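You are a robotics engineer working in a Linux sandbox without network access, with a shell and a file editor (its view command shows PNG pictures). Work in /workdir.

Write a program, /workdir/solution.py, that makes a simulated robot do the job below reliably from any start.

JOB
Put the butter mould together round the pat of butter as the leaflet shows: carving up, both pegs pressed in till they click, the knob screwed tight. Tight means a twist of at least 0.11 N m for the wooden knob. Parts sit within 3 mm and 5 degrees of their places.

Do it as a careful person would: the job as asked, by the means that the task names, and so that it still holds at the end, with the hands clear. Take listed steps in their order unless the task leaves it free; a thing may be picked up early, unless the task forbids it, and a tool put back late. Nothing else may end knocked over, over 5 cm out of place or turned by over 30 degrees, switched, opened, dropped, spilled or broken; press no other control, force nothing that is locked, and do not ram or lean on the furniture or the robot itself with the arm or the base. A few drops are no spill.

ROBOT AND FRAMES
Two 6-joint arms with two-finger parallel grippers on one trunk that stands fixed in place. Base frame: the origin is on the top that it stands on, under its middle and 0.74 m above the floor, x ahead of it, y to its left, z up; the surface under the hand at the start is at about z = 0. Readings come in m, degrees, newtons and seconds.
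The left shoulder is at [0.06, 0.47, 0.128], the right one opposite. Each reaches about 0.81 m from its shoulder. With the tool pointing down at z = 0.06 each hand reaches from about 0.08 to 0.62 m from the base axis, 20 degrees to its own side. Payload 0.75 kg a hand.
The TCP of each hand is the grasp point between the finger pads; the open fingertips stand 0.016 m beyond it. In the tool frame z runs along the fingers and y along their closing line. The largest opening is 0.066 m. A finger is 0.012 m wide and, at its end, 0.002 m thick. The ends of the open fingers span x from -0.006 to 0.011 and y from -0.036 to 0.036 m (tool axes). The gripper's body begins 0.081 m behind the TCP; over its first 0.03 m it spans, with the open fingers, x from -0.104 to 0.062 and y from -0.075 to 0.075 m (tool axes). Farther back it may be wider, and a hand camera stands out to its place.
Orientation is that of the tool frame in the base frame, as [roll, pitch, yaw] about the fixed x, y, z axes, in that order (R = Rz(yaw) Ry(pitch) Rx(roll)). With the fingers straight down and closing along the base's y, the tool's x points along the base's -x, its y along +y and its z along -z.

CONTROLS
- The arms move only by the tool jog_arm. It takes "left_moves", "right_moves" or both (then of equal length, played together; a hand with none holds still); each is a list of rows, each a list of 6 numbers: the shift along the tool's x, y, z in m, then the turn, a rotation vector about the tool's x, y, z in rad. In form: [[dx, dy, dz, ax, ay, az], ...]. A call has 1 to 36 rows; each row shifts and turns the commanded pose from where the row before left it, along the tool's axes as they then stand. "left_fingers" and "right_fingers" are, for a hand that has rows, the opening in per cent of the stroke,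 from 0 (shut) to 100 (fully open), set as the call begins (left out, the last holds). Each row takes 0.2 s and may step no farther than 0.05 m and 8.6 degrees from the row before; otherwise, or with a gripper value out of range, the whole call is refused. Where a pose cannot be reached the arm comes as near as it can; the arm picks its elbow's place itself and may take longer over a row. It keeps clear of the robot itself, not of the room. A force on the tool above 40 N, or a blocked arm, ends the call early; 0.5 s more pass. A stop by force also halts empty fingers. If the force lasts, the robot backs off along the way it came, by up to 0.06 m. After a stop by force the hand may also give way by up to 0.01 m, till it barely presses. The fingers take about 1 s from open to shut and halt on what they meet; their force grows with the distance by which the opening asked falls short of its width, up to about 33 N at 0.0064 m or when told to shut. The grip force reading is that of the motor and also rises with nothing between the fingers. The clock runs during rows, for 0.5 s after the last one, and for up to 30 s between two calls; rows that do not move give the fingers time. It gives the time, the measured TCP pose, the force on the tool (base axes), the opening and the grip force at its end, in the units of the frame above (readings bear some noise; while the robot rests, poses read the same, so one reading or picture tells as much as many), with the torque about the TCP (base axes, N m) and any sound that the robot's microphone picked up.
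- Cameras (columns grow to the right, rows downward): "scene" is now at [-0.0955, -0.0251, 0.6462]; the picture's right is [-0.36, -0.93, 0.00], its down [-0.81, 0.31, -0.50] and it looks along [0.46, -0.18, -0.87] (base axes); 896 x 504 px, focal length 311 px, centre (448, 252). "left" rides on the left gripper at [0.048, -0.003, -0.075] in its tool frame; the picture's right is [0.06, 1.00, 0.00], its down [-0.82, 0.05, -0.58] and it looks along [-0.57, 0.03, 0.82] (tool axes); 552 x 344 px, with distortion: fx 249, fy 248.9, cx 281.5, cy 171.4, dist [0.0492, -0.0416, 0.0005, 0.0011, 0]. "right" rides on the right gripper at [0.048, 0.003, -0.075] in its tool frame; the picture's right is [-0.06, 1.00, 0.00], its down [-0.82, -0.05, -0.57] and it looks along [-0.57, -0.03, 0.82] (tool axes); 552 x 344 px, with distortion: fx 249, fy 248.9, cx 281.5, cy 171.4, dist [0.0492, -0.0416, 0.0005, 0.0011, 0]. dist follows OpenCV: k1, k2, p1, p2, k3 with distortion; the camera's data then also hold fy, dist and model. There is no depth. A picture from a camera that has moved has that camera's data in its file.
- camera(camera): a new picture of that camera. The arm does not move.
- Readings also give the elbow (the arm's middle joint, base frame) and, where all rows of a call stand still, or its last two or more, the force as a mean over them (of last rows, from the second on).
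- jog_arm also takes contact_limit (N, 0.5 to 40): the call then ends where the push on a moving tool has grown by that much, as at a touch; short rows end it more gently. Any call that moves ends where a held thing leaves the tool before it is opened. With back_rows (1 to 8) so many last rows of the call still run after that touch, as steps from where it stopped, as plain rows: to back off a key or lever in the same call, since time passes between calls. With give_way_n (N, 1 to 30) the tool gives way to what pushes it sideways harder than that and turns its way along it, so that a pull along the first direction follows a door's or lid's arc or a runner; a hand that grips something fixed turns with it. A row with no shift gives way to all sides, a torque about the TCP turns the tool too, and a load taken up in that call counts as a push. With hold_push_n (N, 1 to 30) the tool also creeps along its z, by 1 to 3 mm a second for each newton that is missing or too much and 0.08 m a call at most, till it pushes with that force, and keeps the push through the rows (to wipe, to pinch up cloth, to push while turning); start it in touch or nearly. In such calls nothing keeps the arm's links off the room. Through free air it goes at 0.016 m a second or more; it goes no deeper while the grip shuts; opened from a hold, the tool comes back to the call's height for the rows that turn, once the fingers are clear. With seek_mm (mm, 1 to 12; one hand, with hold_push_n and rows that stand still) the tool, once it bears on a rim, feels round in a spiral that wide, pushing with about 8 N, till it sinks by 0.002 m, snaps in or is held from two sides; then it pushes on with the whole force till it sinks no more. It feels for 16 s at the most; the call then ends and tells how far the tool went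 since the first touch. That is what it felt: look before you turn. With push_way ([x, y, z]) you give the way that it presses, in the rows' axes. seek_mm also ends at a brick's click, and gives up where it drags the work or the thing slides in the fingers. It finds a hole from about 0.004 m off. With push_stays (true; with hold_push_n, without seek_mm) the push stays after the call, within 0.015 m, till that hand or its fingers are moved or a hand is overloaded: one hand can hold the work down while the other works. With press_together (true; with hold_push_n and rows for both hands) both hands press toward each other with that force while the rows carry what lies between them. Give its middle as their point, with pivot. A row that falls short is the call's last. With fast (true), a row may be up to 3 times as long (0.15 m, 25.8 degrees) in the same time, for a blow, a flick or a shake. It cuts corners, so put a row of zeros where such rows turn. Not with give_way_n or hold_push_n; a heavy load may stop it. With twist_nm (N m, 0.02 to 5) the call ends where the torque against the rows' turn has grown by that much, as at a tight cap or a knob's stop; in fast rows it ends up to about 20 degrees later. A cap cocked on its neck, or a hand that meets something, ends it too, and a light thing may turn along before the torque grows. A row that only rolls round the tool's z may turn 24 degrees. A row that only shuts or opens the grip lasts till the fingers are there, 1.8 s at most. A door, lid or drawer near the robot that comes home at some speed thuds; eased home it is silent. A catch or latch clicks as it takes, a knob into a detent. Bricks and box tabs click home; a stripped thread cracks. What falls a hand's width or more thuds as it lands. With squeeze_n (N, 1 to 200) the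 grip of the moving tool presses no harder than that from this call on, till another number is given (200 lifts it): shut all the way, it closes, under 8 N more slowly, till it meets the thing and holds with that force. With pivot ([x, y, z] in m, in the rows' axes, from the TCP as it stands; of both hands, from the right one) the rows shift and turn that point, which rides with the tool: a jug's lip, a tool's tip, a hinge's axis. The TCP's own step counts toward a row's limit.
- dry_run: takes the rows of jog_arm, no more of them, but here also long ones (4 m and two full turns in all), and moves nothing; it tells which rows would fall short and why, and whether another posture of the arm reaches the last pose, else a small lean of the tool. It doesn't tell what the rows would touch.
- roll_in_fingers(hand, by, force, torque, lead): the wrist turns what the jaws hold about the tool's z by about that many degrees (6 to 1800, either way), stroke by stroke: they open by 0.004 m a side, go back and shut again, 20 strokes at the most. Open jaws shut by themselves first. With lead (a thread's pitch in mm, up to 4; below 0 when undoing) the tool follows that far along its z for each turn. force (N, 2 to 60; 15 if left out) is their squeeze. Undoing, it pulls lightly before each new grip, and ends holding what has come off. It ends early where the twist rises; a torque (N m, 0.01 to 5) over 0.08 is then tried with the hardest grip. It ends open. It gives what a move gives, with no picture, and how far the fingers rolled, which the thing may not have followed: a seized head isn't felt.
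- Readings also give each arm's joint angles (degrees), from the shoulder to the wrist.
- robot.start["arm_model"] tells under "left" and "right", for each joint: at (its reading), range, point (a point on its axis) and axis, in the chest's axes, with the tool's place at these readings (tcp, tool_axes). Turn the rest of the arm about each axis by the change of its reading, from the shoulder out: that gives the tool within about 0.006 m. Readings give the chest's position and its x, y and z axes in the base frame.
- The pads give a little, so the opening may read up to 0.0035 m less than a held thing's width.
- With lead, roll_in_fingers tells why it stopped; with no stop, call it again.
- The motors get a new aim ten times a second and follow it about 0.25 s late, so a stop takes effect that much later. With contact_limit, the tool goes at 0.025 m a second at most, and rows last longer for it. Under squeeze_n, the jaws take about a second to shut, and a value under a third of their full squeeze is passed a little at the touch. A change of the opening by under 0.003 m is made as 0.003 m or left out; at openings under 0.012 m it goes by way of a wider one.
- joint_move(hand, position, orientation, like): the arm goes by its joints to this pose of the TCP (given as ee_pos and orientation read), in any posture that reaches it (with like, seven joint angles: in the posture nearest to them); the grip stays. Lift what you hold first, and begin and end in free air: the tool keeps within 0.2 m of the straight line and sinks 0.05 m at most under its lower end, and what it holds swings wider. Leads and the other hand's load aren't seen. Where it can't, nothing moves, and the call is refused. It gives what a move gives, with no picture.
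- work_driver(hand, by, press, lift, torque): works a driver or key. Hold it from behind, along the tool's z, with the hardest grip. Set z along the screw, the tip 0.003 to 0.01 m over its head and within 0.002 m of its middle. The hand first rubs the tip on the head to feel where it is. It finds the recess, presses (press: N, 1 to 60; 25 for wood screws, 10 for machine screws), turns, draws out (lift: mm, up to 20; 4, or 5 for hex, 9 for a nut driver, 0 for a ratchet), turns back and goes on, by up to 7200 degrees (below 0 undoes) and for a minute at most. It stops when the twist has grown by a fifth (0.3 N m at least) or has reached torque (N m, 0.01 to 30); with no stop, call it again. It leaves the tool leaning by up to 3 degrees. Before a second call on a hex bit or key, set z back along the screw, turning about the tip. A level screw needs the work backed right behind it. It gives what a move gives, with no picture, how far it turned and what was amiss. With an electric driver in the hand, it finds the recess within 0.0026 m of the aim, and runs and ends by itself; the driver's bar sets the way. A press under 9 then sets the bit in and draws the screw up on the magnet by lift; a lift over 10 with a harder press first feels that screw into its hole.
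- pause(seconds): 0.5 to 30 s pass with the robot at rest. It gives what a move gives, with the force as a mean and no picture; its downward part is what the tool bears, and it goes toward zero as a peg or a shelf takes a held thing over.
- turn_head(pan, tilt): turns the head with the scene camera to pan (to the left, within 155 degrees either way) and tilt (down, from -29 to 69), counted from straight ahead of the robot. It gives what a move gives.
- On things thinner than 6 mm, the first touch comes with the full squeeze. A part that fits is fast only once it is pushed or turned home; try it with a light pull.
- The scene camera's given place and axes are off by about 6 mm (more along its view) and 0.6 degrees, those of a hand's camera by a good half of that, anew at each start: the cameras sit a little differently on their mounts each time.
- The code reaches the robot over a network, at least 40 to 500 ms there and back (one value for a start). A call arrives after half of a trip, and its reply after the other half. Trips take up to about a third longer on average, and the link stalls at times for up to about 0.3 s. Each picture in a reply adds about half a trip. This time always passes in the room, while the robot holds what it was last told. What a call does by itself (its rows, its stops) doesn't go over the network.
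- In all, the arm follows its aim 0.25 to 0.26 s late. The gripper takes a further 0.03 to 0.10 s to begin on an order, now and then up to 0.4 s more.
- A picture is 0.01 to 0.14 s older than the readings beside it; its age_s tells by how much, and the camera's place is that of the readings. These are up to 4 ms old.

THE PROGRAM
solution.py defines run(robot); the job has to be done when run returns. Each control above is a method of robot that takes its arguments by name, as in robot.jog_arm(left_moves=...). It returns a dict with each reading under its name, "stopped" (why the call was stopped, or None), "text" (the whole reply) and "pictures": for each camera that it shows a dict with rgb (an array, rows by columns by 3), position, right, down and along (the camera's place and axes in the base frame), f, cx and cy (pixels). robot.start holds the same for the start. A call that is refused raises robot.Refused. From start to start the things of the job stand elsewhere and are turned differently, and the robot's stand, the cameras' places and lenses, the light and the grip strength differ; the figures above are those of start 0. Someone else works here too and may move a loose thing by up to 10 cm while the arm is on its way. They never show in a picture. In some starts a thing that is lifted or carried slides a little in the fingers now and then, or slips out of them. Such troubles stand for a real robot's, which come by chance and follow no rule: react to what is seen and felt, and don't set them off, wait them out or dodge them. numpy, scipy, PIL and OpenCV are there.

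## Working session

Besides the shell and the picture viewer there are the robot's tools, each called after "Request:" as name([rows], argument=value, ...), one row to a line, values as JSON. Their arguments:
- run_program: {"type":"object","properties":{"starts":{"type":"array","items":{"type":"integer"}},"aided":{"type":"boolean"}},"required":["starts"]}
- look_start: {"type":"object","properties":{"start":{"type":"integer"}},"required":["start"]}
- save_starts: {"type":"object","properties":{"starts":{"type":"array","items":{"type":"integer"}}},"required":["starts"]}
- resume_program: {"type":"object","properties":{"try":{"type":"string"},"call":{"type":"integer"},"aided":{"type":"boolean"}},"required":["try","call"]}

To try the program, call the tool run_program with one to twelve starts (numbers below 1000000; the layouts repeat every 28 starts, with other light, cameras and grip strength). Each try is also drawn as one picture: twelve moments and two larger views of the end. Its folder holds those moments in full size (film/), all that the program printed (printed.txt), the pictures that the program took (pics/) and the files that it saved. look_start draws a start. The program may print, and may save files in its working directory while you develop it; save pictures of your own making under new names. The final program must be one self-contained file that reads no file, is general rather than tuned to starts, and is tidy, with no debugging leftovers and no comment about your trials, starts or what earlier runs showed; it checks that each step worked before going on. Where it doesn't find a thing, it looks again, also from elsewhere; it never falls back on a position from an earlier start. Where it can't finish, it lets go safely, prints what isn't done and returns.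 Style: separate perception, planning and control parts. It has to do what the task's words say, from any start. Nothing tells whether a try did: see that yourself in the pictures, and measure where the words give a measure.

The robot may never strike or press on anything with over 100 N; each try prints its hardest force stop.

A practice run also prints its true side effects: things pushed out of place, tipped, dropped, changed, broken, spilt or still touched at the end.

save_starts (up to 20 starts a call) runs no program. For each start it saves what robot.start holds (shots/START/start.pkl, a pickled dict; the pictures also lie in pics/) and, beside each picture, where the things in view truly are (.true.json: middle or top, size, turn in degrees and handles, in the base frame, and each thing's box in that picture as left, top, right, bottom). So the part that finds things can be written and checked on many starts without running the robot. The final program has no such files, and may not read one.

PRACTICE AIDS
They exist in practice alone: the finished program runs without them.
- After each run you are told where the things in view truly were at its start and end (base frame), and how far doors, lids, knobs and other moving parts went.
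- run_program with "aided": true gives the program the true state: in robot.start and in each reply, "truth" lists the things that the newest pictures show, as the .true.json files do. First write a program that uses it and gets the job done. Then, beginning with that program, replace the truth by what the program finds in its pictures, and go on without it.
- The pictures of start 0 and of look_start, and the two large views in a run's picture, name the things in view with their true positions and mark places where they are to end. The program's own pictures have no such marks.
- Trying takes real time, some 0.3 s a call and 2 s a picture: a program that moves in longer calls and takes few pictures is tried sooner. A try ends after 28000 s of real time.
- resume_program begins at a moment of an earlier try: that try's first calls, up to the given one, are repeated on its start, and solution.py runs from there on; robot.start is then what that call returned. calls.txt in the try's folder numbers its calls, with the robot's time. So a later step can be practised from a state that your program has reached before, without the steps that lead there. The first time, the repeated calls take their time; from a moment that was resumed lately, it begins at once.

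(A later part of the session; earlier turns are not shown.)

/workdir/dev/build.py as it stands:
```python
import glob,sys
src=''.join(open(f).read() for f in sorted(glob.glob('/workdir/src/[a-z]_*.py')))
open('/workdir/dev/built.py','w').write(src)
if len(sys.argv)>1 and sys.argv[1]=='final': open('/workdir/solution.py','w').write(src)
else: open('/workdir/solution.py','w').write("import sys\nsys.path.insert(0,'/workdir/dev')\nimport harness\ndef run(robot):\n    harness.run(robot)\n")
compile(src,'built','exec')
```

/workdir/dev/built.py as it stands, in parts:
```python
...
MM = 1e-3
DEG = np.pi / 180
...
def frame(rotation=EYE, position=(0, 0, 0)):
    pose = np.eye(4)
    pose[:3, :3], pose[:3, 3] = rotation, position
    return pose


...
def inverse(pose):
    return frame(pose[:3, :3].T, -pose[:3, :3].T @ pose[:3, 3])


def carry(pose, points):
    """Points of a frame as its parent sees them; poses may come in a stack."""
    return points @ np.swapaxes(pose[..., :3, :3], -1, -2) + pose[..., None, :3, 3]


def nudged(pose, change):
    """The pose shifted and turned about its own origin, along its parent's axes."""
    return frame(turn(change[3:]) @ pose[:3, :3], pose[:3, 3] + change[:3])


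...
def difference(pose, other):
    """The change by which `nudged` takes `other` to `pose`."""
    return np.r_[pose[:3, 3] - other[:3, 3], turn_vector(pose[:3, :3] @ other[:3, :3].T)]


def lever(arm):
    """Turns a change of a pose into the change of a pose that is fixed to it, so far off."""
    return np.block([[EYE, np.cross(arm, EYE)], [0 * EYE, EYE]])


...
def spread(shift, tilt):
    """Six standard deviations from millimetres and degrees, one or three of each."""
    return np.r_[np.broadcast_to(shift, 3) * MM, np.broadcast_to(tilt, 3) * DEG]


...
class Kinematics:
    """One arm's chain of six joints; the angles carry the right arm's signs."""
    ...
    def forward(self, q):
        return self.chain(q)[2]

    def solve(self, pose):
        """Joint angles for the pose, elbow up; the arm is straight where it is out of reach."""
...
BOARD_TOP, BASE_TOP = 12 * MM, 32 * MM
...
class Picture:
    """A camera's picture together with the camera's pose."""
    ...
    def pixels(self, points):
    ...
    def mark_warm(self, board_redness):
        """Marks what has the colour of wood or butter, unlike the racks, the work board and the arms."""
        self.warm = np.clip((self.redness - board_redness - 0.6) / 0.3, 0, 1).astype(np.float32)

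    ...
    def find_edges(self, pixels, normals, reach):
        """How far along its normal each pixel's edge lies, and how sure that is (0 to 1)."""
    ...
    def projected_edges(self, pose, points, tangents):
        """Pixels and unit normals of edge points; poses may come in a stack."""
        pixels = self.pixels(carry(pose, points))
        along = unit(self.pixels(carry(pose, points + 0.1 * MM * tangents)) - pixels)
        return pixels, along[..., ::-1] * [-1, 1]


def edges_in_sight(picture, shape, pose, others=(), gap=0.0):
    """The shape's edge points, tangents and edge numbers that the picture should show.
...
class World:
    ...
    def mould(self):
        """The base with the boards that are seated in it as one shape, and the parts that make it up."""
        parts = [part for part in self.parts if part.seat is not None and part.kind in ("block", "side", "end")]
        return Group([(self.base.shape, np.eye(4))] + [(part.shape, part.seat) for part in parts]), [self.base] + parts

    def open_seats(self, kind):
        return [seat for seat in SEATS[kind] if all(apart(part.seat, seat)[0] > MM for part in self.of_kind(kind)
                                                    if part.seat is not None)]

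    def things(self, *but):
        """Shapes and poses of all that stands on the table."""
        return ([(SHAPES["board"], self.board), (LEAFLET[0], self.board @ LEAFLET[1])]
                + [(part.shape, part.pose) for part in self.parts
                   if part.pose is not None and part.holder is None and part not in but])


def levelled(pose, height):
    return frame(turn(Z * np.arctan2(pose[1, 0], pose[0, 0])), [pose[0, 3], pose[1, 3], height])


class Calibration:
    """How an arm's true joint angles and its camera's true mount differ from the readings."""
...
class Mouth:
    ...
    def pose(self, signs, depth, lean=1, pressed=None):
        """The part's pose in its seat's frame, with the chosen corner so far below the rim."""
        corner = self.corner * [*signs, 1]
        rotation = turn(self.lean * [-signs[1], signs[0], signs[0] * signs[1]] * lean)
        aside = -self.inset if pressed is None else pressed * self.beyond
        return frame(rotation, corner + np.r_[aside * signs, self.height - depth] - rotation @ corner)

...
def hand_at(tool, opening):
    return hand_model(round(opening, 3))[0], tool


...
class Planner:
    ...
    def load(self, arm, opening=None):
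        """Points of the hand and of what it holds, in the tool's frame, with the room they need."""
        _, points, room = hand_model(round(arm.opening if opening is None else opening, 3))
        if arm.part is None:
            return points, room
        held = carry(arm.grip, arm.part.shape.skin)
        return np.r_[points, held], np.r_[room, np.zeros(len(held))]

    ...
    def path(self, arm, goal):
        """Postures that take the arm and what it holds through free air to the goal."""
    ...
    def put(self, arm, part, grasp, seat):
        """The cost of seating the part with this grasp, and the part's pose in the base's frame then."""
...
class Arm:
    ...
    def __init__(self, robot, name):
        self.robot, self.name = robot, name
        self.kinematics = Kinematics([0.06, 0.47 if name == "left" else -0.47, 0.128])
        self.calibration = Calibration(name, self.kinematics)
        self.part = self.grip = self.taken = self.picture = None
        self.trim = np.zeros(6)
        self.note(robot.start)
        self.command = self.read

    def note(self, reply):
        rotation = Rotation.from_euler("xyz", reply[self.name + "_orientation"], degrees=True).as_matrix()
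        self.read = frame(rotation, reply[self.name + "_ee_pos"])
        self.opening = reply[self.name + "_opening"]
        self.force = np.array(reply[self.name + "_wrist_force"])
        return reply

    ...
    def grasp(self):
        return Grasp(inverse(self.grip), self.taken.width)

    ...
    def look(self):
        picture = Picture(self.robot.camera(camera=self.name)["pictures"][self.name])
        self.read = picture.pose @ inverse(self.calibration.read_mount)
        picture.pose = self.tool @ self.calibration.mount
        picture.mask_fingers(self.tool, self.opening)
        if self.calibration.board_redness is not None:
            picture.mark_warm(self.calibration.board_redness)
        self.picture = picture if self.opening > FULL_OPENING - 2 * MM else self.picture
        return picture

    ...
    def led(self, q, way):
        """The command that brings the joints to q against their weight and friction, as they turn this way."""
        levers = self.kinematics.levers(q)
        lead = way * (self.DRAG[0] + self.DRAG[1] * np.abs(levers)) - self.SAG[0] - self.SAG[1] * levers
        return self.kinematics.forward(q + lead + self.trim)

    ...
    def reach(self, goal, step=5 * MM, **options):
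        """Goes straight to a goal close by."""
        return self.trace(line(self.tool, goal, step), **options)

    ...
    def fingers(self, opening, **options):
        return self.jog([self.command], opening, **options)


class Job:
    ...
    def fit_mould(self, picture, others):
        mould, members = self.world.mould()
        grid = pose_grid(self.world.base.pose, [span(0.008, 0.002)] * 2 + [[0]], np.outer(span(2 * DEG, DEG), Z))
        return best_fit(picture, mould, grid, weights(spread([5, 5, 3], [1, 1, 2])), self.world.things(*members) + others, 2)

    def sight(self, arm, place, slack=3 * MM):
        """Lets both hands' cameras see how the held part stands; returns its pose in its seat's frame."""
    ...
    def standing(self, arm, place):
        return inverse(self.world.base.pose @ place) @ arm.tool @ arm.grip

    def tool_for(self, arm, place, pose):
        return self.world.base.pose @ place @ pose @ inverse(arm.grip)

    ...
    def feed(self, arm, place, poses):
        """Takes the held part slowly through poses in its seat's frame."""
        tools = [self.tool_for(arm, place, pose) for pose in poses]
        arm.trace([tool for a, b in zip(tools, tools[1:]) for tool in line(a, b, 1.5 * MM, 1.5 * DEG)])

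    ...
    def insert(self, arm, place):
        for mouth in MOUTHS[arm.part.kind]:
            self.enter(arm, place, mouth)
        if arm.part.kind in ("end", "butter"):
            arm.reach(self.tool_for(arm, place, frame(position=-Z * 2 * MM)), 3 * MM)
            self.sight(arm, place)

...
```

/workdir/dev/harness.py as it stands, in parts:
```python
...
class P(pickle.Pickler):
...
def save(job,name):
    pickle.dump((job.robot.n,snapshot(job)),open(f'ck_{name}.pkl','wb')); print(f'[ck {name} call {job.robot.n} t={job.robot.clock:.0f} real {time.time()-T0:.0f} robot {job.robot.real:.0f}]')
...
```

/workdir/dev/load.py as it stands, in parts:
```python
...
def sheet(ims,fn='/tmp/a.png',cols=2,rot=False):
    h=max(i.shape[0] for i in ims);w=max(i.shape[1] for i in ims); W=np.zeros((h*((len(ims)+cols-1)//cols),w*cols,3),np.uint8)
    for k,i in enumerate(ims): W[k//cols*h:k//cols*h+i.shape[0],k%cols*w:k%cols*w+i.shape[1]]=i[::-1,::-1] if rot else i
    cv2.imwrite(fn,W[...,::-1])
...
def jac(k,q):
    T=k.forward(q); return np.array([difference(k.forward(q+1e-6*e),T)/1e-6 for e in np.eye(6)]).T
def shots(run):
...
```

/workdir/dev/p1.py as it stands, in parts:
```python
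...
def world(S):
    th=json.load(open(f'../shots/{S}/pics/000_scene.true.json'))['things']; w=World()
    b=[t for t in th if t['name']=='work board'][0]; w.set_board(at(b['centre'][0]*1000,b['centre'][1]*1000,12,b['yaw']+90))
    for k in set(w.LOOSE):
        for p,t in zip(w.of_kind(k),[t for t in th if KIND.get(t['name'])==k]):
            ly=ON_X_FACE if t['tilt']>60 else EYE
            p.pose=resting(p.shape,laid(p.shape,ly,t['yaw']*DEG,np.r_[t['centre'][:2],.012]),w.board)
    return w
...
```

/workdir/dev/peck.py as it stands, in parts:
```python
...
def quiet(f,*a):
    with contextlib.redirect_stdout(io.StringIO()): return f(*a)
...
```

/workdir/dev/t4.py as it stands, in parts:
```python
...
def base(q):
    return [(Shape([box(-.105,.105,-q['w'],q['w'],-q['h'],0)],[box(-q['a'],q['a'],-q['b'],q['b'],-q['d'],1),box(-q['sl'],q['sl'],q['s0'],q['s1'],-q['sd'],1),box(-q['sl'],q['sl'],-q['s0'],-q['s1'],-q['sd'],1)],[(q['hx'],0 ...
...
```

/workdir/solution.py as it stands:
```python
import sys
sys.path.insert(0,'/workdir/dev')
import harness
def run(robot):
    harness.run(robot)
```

View /tmp/a.png

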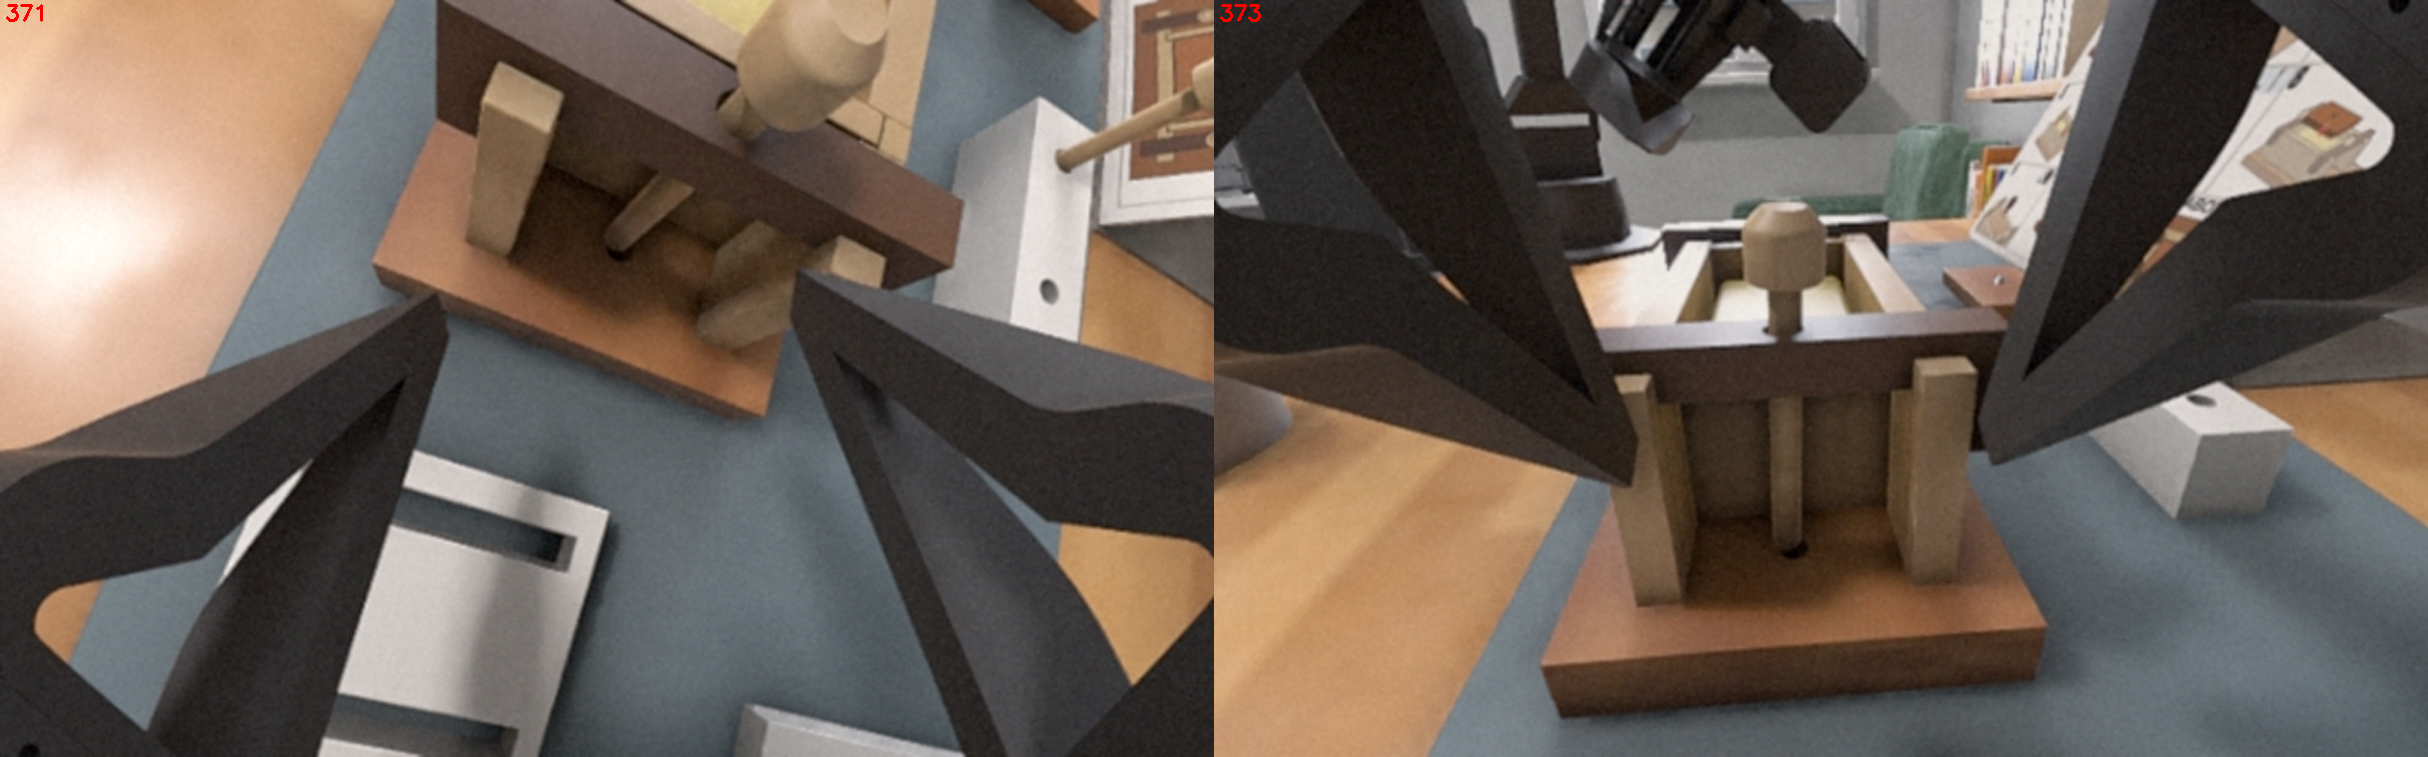

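```bash
cd /workdir; cat > /tmp/z.py <<'E'
import sys; sys.path.insert(0,'/workdir/dev')
exec(open('/workdir/dev/load.py').read())
sh=shots('032'); ims=[]
for n in (371,373):
    p,a,job=sh[n]; w=job.world
    hole=carry(w.base.pose,np.array([[.073,0,0],[-.073,0,0]])); hole=hole[np.argmin(hole[:,1])]
    u=p.pixels(hole[None])[0].astype(int); im=(255*(p.rgb[u[1]-25:u[1]+25,u[0]-25:u[0]+25]/255.)**.5).astype(np.uint8)
    ims.append(cv2.resize(im[::-1,::-1] if p.pose[2,1]>0 else im,None,fx=12,fy=12,interpolation=cv2.INTER_CUBIC))
sheet(ims,cols=2)
E
python /tmp/z.py
```

```text
(no output)
```

View /tmp/a.png

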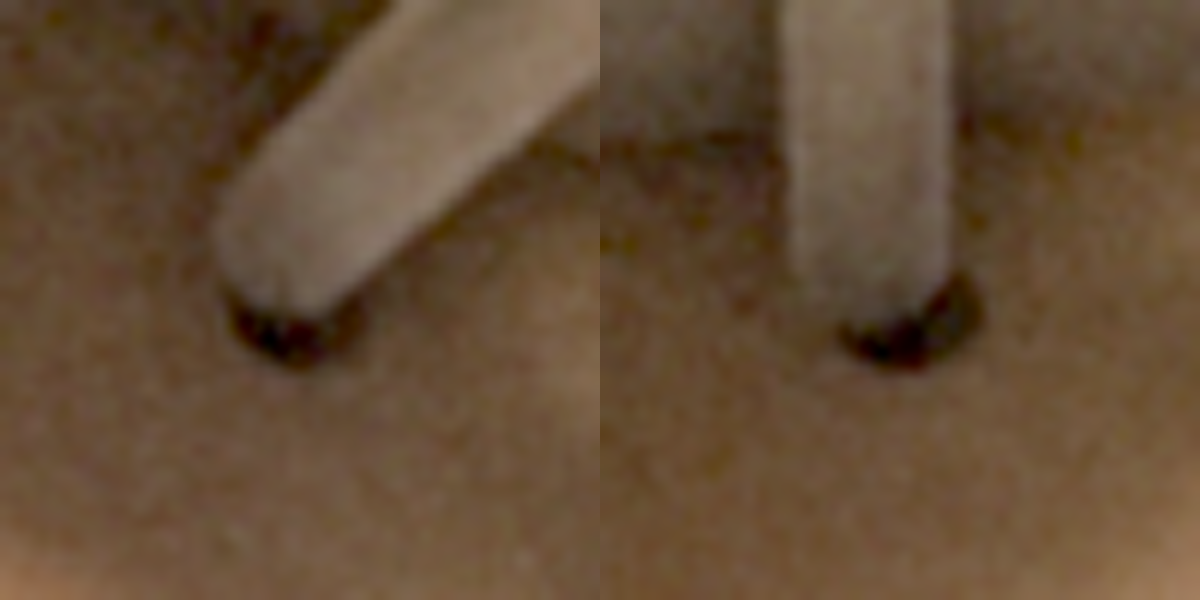

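```bash
cd /workdir; cat > /tmp/z.py <<'E'
import sys; sys.path.insert(0,'/workdir/dev')
exec(open('/workdir/dev/load.py').read())
import harness
for run in ('029_start28','028_start28'):
    st,L=pickle.load(open(f'/workdir/runs/{run}/log.pkl','rb')); D=[]
    for a,b in zip(L,L[1:]):
        if a[1]=='jog_arm' and b[1]=='camera' and b[2]['camera']+'_moves' in a[2]:
            n=b[2]['camera']; p=Picture(b[3]['pictures'][n]); T=p.pose@inverse(Calibration.MOUNTS[n])
            rd=lambda r:frame(Rotation.from_euler('xyz',r[n+'_orientation'],degrees=True).as_matrix(),r[n+'_ee_pos'])
            d=difference(T,rd(a[3]))/S; D.append(d)
            if run[:3]=='029': print(a[0],len(a[2][n+'_moves']),d,difference(T,rd(b[3]))/S,round(b[3]['clock']-a[3]['clock'],2))
    print(np.mean(D,0),np.std(D,0),len(D))
print(b[3].keys()); print(a[3]['text'])
E
python /tmp/z.py
```

```text
Traceback (most recent call last):
  File "/tmp/z.py", line 11, in <module>
    if run[:3]=='029': print(a[0],len(a[2][n+'_moves']),d,difference(T,rd(b[3]))/S,round(b[3]['clock']-a[3]['clock'],2))
                                                                       ~~^^^^^^
  File "/tmp/z.py", line 9, in <lambda>
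    rd=lambda r:frame(Rotation.from_euler('xyz',r[n+'_orientation'],degrees=True).as_matrix(),r[n+'_ee_pos'])
                                                ~^^^^^^^^^^^^^^^^^^
KeyError: 'right_orientation'
```

```bash
cd /workdir; sed -i "s/,difference(T,rd(b\[3\]))\/S,round(b\[3\]\['clock'\]-a\[3\]\['clock'\],2))/)/" /tmp/z.py; python /tmp/z.py
```

```text
339 30 [-0.4  -0.6   0.17  0.07  0.04 -0.08]
345 3 [ 0.03 -0.74  0.13  0.1  -0.08 -0.09]
348 9 [-0.37 -0.8   0.23  0.06 -0.09 -0.13]
351 12 [-0.13 -0.75  0.25  0.02 -0.04 -0.09]
354 19 [-0.01 -0.66  0.05  0.11 -0.1  -0.14]
357 14 [-0.43 -0.7   0.37  0.14 -0.08 -0.12]
367 4 [-0.19 -0.7   0.17  0.12 -0.11 -0.18]
[-0.21 -0.71  0.2   0.09 -0.06 -0.12] [0.18 0.06 0.1  0.04 0.05 0.03] 7
[-0.05 -0.7   0.22  0.06 -0.08 -0.11] [0.2  0.27 0.16 0.04 0.04 0.03] 38
dict_keys(['stopped', 'text', 'taken', 'pictures'])
taken
```

```bash
cd /workdir; cat > /tmp/z.py <<'E'
import sys; sys.path.insert(0,'/workdir/dev')
exec(open('/workdir/dev/load.py').read())
import harness
rd=lambda r,n:frame(Rotation.from_euler('xyz',r[n+'_orientation'],degrees=True).as_matrix(),r[n+'_ee_pos'])
for run in ('011','019','021','025','028'):
    st,L=pickle.load(open(_g.glob(f'/workdir/runs/{run}*')[0]+'/log.pkl','rb'))
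    for n in ('left','right'):
        D=[];W=[]
        for a,b in zip(L,L[1:]):
            if a[1]=='jog_arm' and b[1]=='camera' and b[2]['camera']==n:
                p=Picture(b[3]['pictures'][n]); T=p.pose@inverse(Calibration.MOUNTS[n])
                D.append(difference(inverse(rd(a[3],n))@T,np.eye(4))/S); W.append(difference(T,rd(a[3],n))/S)
        if D: print(run,n,'tool',np.mean(D,0),np.std(D,0),len(D),'world',np.mean(W,0),np.std(W,0))
for n in ('left','right'):
    D=[]
    for s in range(28):
        st=pickle.load(open(f'/workdir/shots/{s}/start.pkl','rb')); p=Picture(st['pictures'][n]); T=p.pose@inverse(Calibration.MOUNTS[n])
        D.append(difference(inverse(rd(st,n))@T,np.eye(4))/S)
    print(n,np.mean(D,0),np.std(D,0))
print(st['pictures']['left'].keys(), st['pictures']['left']['position'], st['pictures']['left']['right'], st['left_ee_pos'])
E
python /tmp/z.py
```

```text
011 left tool [ 0.12 -0.16 -0.24 -0.03 -0.05  0.14] [0.28 0.23 0.26 0.06 0.06 0.03] 5 world [-0.3   0.19  0.1   0.03 -0.1  -0.11] [0.28 0.2  0.19 0.06 0.07 0.03]
011 right tool [ 0.36 -0.31 -0.38  0.07 -0.01  0.09] [0.2  0.53 0.14 0.05 0.11 0.04] 6 world [-0.14 -0.64  0.22  0.11 -0.02 -0.09] [0.33 0.29 0.2  0.02 0.09 0.05]
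019 left tool [ 0.14 -0.05 -0.21 -0.01 -0.02  0.1 ] [0.27 0.31 0.33 0.08 0.05 0.04] 16 world [ 0.03  0.32  0.17  0.05 -0.06 -0.1 ] [0.26 0.18 0.34 0.06 0.05 0.03]
021 left tool [ 0.34 -0.27 -0.2  -0.    0.03  0.1 ] [0.06 0.24 0.16 0.03 0.05 0.04] 5 world [-0.09  0.49 -0.05  0.01 -0.08 -0.09] [0.09 0.18 0.12 0.01 0.02 0.04]
021 right tool [-0.08 -0.28 -0.07  0.05 -0.02  0.09] [0.38 0.23 0.15 0.06 0.07 0.02] 10 world [-0.17 -0.38  0.1   0.07 -0.06 -0.09] [0.3  0.16 0.15 0.03 0.05 0.02]
025 left tool [-0.04 -0.1  -0.59 -0.   -0.06  0.14] [0.25 0.26 0.22 0.07 0.03 0.05] 31 world [-0.    0.6   0.06  0.09 -0.12 -0.02] [0.29 0.2  0.23 0.05 0.04 0.06]
025 right tool [ 0.14 -0.59 -0.09  0.   -0.05  0.1 ] [0.39 0.22 0.15 0.07 0.08 0.02] 25 world [-0.07 -0.64  0.12  0.06 -0.07 -0.1 ] [0.31 0.21 0.15 0.06 0.05 0.03]
028 left tool [-0.1   0.   -0.58  0.01 -0.07  0.16] [0.28 0.08 0.14 0.04 0.03 0.02] 3 world [-0.12  0.59  0.02  0.11 -0.13 -0.02] [0.22 0.17 0.09 0.01 0.01 0.05]
028 right tool [ 0.24 -0.67 -0.23 -0.   -0.09  0.11] [0.18 0.3  0.16 0.05 0.04 0.04] 42 world [-0.04 -0.72  0.21  0.06 -0.08 -0.11] [0.2  0.27 0.16 0.04 0.04 0.03]
left [ 0.12 -0.18 -0.05  0.02 -0.03  0.08] [0.37 0.36 0.14 0.06 0.06 0.04]
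right [-0.09 -0.27 -0.08  0.03 -0.02  0.08] [0.55 0.66 0.18 0.06 0.07 0.05]
dict_keys(['position', 'right', 'down', 'along', 'f', 'cx', 'cy', 'fy', 'dist', 'model', 'age_s', 'rgb']) [0.27 0.15 0.3 ] [-0.05  1.    0.01] [0.3176, 0.1527, 0.227]
```

```bash
cd /workdir; cat > /tmp/z.py <<'E'
import sys; sys.path.insert(0,'/workdir/dev')
exec(open('/workdir/dev/load.py').read())
import harness
rd=lambda r,n:frame(Rotation.from_euler('xyz',r[n+'_orientation'],degrees=True).as_matrix(),r[n+'_ee_pos'])
for n in ('left','right'):
    k=Kinematics([0.06, 0.47 if n == "left" else -0.47, 0.128]); A=[];B=[];P=[]
    for run in ('011','019','021','025','027','028'):
        st,L=pickle.load(open(_g.glob(f'/workdir/runs/{run}*')[0]+'/log.pkl','rb'))
        for a,b in zip(L,L[1:]):
            if a[1]=='jog_arm' and b[1]=='camera' and b[2]['camera']==n:
                p=Picture(b[3]['pictures'][n]); T=p.pose@inverse(Calibration.MOUNTS[n]); R=rd(a[3],n)
                P.append((T,R))
    W=np.array([difference(T,R)/S for T,R in P]); print(n,len(W),'raw',W.mean(0),W.std(0))
    Q=np.array([(k.solve(T)-k.solve(R))/DEG for T,R in P]); print(' joint',Q.mean(0),Q.std(0))
    def fit(name,J):
        A=np.concatenate([J(R)/(S*[.25,.25,.2,.06,.06,.04])[:,None] for T,R in P]); b=(W/[.25,.25,.2,.06,.06,.04]).ravel(); x=np.linalg.lstsq(A,b,rcond=None)[0]
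        print(' ',name,x*1000,((b-A@x).reshape(-1,6)*[.25,.25,.2,.06,.06,.04]).std(0))
    tool=lambda R:np.kron(np.eye(2),R[:3,:3]); world=lambda R:lever(R[:3,3])
    fit('tool',tool); fit('world',world); fit('joint',lambda R:jac(k,k.solve(R))); fit('tool+world',lambda R:np.c_[tool(R),world(R)])
    sc=lambda R:np.r_[R[:3,3]-k.shoulder,0,0,0][:,None]
    fit('tool+scale',lambda R:np.c_[tool(R),sc(R)])
E
python /tmp/z.py
```

```text
left 61 raw [-0.03  0.48  0.08  0.07 -0.1  -0.05] [0.28 0.24 0.26 0.06 0.05 0.07]
 joint [-0.   -0.07  0.08  0.05  0.01  0.09] [0.05 0.05 0.09 0.12 0.07 0.09]
  tool [ 0.06 -0.09 -0.37 -0.1  -0.8   2.08] [0.2  0.17 0.26 0.05 0.04 0.04]
  world [ 0.14  0.84 -0.44  0.89 -1.64 -0.83] [0.27 0.26 0.28 0.06 0.05 0.07]
  joint [ 0.44 -1.36  1.68  0.5  -0.36  2.2 ] [0.32 0.26 0.25 0.05 0.04 0.05]
  tool+world [ 0.05 -0.15 -0.35  0.1  -0.72  1.72  0.14  0.41 -0.44  0.65 -0.86 -0.02] [0.19 0.17 0.27 0.04 0.04 0.04]
  tool+scale [-0.01 -0.11 -0.25 -0.1  -0.8   2.08 -0.65] [0.22 0.18 0.25 0.05 0.04 0.04]
right 99 raw [-0.07 -0.67  0.17  0.06 -0.07 -0.1 ] [0.27 0.26 0.16 0.05 0.05 0.03]
 joint [-0.06 -0.18  0.22 -0.01 -0.13  0.05] [0.05 0.08 0.16 0.06 0.11 0.08]
  tool [ 0.17 -0.6  -0.18  0.02 -1.1   1.83] [0.27 0.25 0.16 0.05 0.06 0.03]
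  world [ 0.36 -0.08  0.01  0.85 -1.02 -1.49] [0.32 0.31 0.2  0.05 0.05 0.03]
  joint [-0.86 -2.2   2.39 -0.15 -1.23  1.05] [0.35 0.25 0.24 0.05 0.05 0.03]
  tool+world [-0.01 -0.36 -0.22  0.49 -0.46  1.58 -0.02 -0.25 -0.06  0.97 -0.64 -0.21] [0.2  0.2  0.18 0.04 0.05 0.03]
  tool+scale [-0.01 -0.46 -0.16  0.02 -1.1   1.83 -0.86] [0.23 0.22 0.16 0.05 0.06 0.03]
```

```bash
cd /workdir; python - <<'E'
p='src/f_arm.py'; s=open(p).read()
s=s.replace('''        self.trim = np.zeros(6)
''','''        self.trim, self.bias = np.zeros(6), np.eye(4)
''')
s=s.replace('''        self.read = frame(rotation, reply[self.name + "_ee_pos"])
''','''        self.read = frame(rotation, reply[self.name + "_ee_pos"]) @ self.bias
''')
s=s.replace('''        self.read = picture.pose @ inverse(self.calibration.read_mount)
''','''        read = picture.pose @ inverse(self.calibration.read_mount)
        gap = difference(inverse(self.read) @ read, np.eye(4))
        if np.all(np.abs(gap) < spread(2, 0.5)):
            self.bias = nudged(self.bias, 0.25 * gap)
        self.read = read
''')
s=s.replace('''        self.command = self.read

    def note''','''        self.command = self.read

    def note''')
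s=s.replace('''                self.command = self.read
                break''','''                self.command = self.read @ inverse(self.bias)
                break''')
s=s.replace('''        return self.kinematics.forward(q + lead + self.trim)''','''        return self.kinematics.forward(q + lead + self.trim) @ inverse(self.bias)''')
open(p,'w').write(s)
E
cat > dev/exp.py <<'E'
from built import *
import built,harness,time,pickle
from harness import save
from peck import quiet,S
RESUME=('029_start28','p12')
def main(job):
    a=job.arms[1]; w=job.world; part=a.part
    a.bias=nudged(np.eye(4),np.array([.24,-.67,-.23,0,-.09,.11])*S); job.arms[0].bias=nudged(np.eye(4),np.array([0,-.1,-.58,0,-.07,.15])*S)
    seat=min(w.open_seats('peg'),key=lambda s:np.linalg.norm((w.base.pose@s)[:3,3]-(a.tool@a.grip)[:3,3]))
    place=job.planner.put(a,a.part,a.grasp(),seat)[1]; print('place',place[:3,:3])
    up=lambda h,e=(0,0): frame(position=np.array([*e,h])*MM)
    a.reach(job.tool_for(a,place,up(60)),3*MM); job.sight(a,place); job.sight(a,place)
    def tip():
        T=job.standing(a,place); return np.r_[carry(T,np.array([[0,0,-.0965]]))[0]*1000+[0,0,87.5],T[:2,3]*1000]
    for e in ((0,0),(1,0),(-1,0),(0,1),(0,-1),(2,0),(-2,0),(0,2),(0,-2),(0,0)):
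        quiet(a.settle,job.tool_for(a,place,up(12,e)),spread([.5,.5,1],.3),3); t0=tip()
        job.feed(a,place,[up(12,e),up(3,e)]); print(e,'before',t0,'after',tip(),'F',a.force)
    save(job,'pin')
    a.fingers(0.03)
E
python dev/build.py
```

```text
(no output)
```

Request:
resume_program(try="029_start28", call=359)

```text
start 28: the program ran to its end; ended at 817 s after 10 calls; force stops 0; side effects: mould yoke0 is still touched; mould peg1 is still touched; picture: runs/033_start28/film.png
truly, at the start (base frame, m): butter mould base middle [0.315, -0.06, 0.022], turned -90.0 degrees; carved print block middle [0.235, 0.264, 0.018], turned 169.0 degrees; butter pat middle [0.385, 0.116, 0.034], turned 1.0 degrees; grooved side board middle [0.423, -0.295, 0.052], turned -90.0 degrees; grooved side board middle [0.487, -0.295, 0.052], turned -90.0 degrees; end board middle [0.295, -0.221, 0.043], turned -90.0 degrees; end board middle [0.295, -0.269, 0.043], turned -90.0 degrees; clamp yoke middle [0.19, -0.256, 0.023], turned 128.0 degrees; clamp yoke middle [0.272, -0.431, 0.029], turned 172.0 degrees; press plate middle [0.48, 0.14, 0.022], turned -90.0 degrees; locking peg middle [0.465, -0.032, 0.06], turned -90.0 degrees; locking peg middle [0.465, -0.088, 0.06], turned -90.0 degrees; wooden knob middle [0.401, 0.306, 0.028], turned -9.0 degrees; work board middle [0.38, -0.06, 0.024], turned -90.0 degrees; butter mould leaflet middle [0.645, 0.21, 0.133], turned -90.0 degrees
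truly, at the end (base frame, m): butter mould base middle [0.315, -0.06, 0.022], turned -90.0 degrees; butter pat middle [0.315, -0.058, 0.06], turned -90.0 degrees; grooved side board middle [0.28, -0.06, 0.058], turned -90.0 degrees; grooved side board middle [0.351, -0.06, 0.058], turned 90.0 degrees; end board middle [0.315, -0.114, 0.063], turned -90.0 degrees; end board middle [0.315, -0.006, 0.063], turned -90.0 degrees; clamp yoke middle [0.315, -0.134, 0.083], turned 90.0 degrees; clamp yoke middle [0.315, 0.012, 0.083], turned 90.0 degrees; press plate middle [0.48, 0.14, 0.022], turned -90.0 degrees; locking peg middle [0.465, -0.032, 0.06], turned -90.0 degrees; locking peg middle [0.315, -0.135, 0.081], turned -72.0 degrees; wooden knob middle [0.401, 0.306, 0.028], turned -9.0 degrees; work board middle [0.38, -0.06, 0.024], turned -90.0 degrees; butter mould leaflet middle [0.645, 0.21, 0.133], turned -90.0 degrees
place [[ 0.17  0.98  0.  ]
 [-0.98  0.17  0.  ]
 [ 0.    0.    1.  ]]
  fits 0.55/302 0.76/91 0.64/573 0.83/88
    fuse [0.69 0.88 0.93 0.92] [ 1.01  3.13  3.57  0.6  -1.04  0.68]
  base [ 0.6  -1.21 -1.14 -0.24  0.79 -0.52] grip [-0.34 -0.04  0.76  0.15  0.48 -0.02]
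  stands [-1.14 -0.47 57.68 -0.51 -0.56  0.57]
  fits 0.61/288 0.77/92 0.57/446 0.86/89
    fuse [0.73 0.81 0.83 0.84] [-0.09 -7.11 -4.36 -0.39  1.6   0.09]
  base [ 3.03  0.2  -0.29  0.41 -1.86  0.43] grip [ 1.57  0.05 -2.58  0.08 -3.02 -0.02]
  stands [-1.68 -3.25 61.42  1.27 -1.06  0.15]
(0, 0) before [ 4.37 -0.41  6.96  2.06  0.33] after [ 1.85 -1.7  -3.35 -2.48  0.76] F [-2.5 -1.9 21.3]
Traceback (most recent call last):
  File "/workdir/dev/harness.py", line 37, in run
    try: exp.main(job)
         ~~~~~~~~^^^^^
  File "/workdir/dev/exp.py", line 16, in main
    quiet(a.settle,job.tool_for(a,place,up(12,e)),spread([.5,.5,1],.3),3); t0=tip()
    ~~~~~^^^^^^^^^^^^^^^^^^^^^^^^^^^^^^^^^^^^^^^^^^^^^^^^^^^^^^^^^^^^^^^^
  File "/workdir/dev/peck.py", line 5, in quiet
    with contextlib.redirect_stdout(io.StringIO()): return f(*a)
                                                           ~^^^^
  File "/workdir/dev/built.py", line 1444, in settle
    raise Trouble(f"something is in the way of the {self.name} arm")
built.Trouble: something is in the way of the right arm
[ck end call 369 t=817 real 32 robot 30]
```

```bash
cd /workdir; cat > /tmp/z.py <<'E'
import sys; sys.path.insert(0,'/workdir/dev')
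exec(open('/workdir/dev/load.py').read())
import built
ims=[]
for run,ns in (('029',(349,350)),('033',(361,362))):
    sh=shots(run)
    for n in ns:
        p,a,job=sh[n]; A=job.arms[1]; p.mark_warm(a.calibration.board_redness)
        hand=[hand_at(A.tool,A.opening)] if a is not A else []
        f=job.fit_mould(p,hand+[(A.part.shape,A.tool@A.grip)]); print(n,f.quality,f.count,difference(f.pose,levelled(job.world.base.pose,BASE_TOP))/S)
        m,mem=job.world.mould(); im=cv2.resize((255*(p.rgb/255.)**.8).astype(np.uint8),None,fx=2,fy=2,interpolation=cv2.INTER_CUBIC)
        P,D,E=edges_in_sight(p,m,f.pose,job.world.things(*mem)+hand+[(A.part.shape,A.tool@A.grip)],gap=2.2); u,nn=p.projected_edges(f.pose,P,D); off,sure=p.find_edges(u,nn,1.5)
        for q,o,s in zip((u+.5)*2-.5,off,sure): cv2.circle(im,(int(round(q[0])),int(round(q[1]))),1,(0,255,255) if s>.5 and abs(o)<.6 else (255,0,0) if s>.5 else (0,0,255),-1)
        ims.append(im)
sheet(ims,cols=2,rot=True)
E
python /tmp/z.py
```

```text
349 0.8240421636909624 504 [ 0.01 -0.05  0.08 -0.51 -0.08 -0.05]
350 0.8641856404246813 574 [ 1.07  0.24  1.14 -0.02 -0.13  0.14]
361 0.6656637697277379 371 [ 1.95 -0.51  1.32  0.1  -0.72 -0.14]
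362 0.6394580355822677 573 [ 1.58  1.94  3.92  0.05 -0.3   0.16]
```

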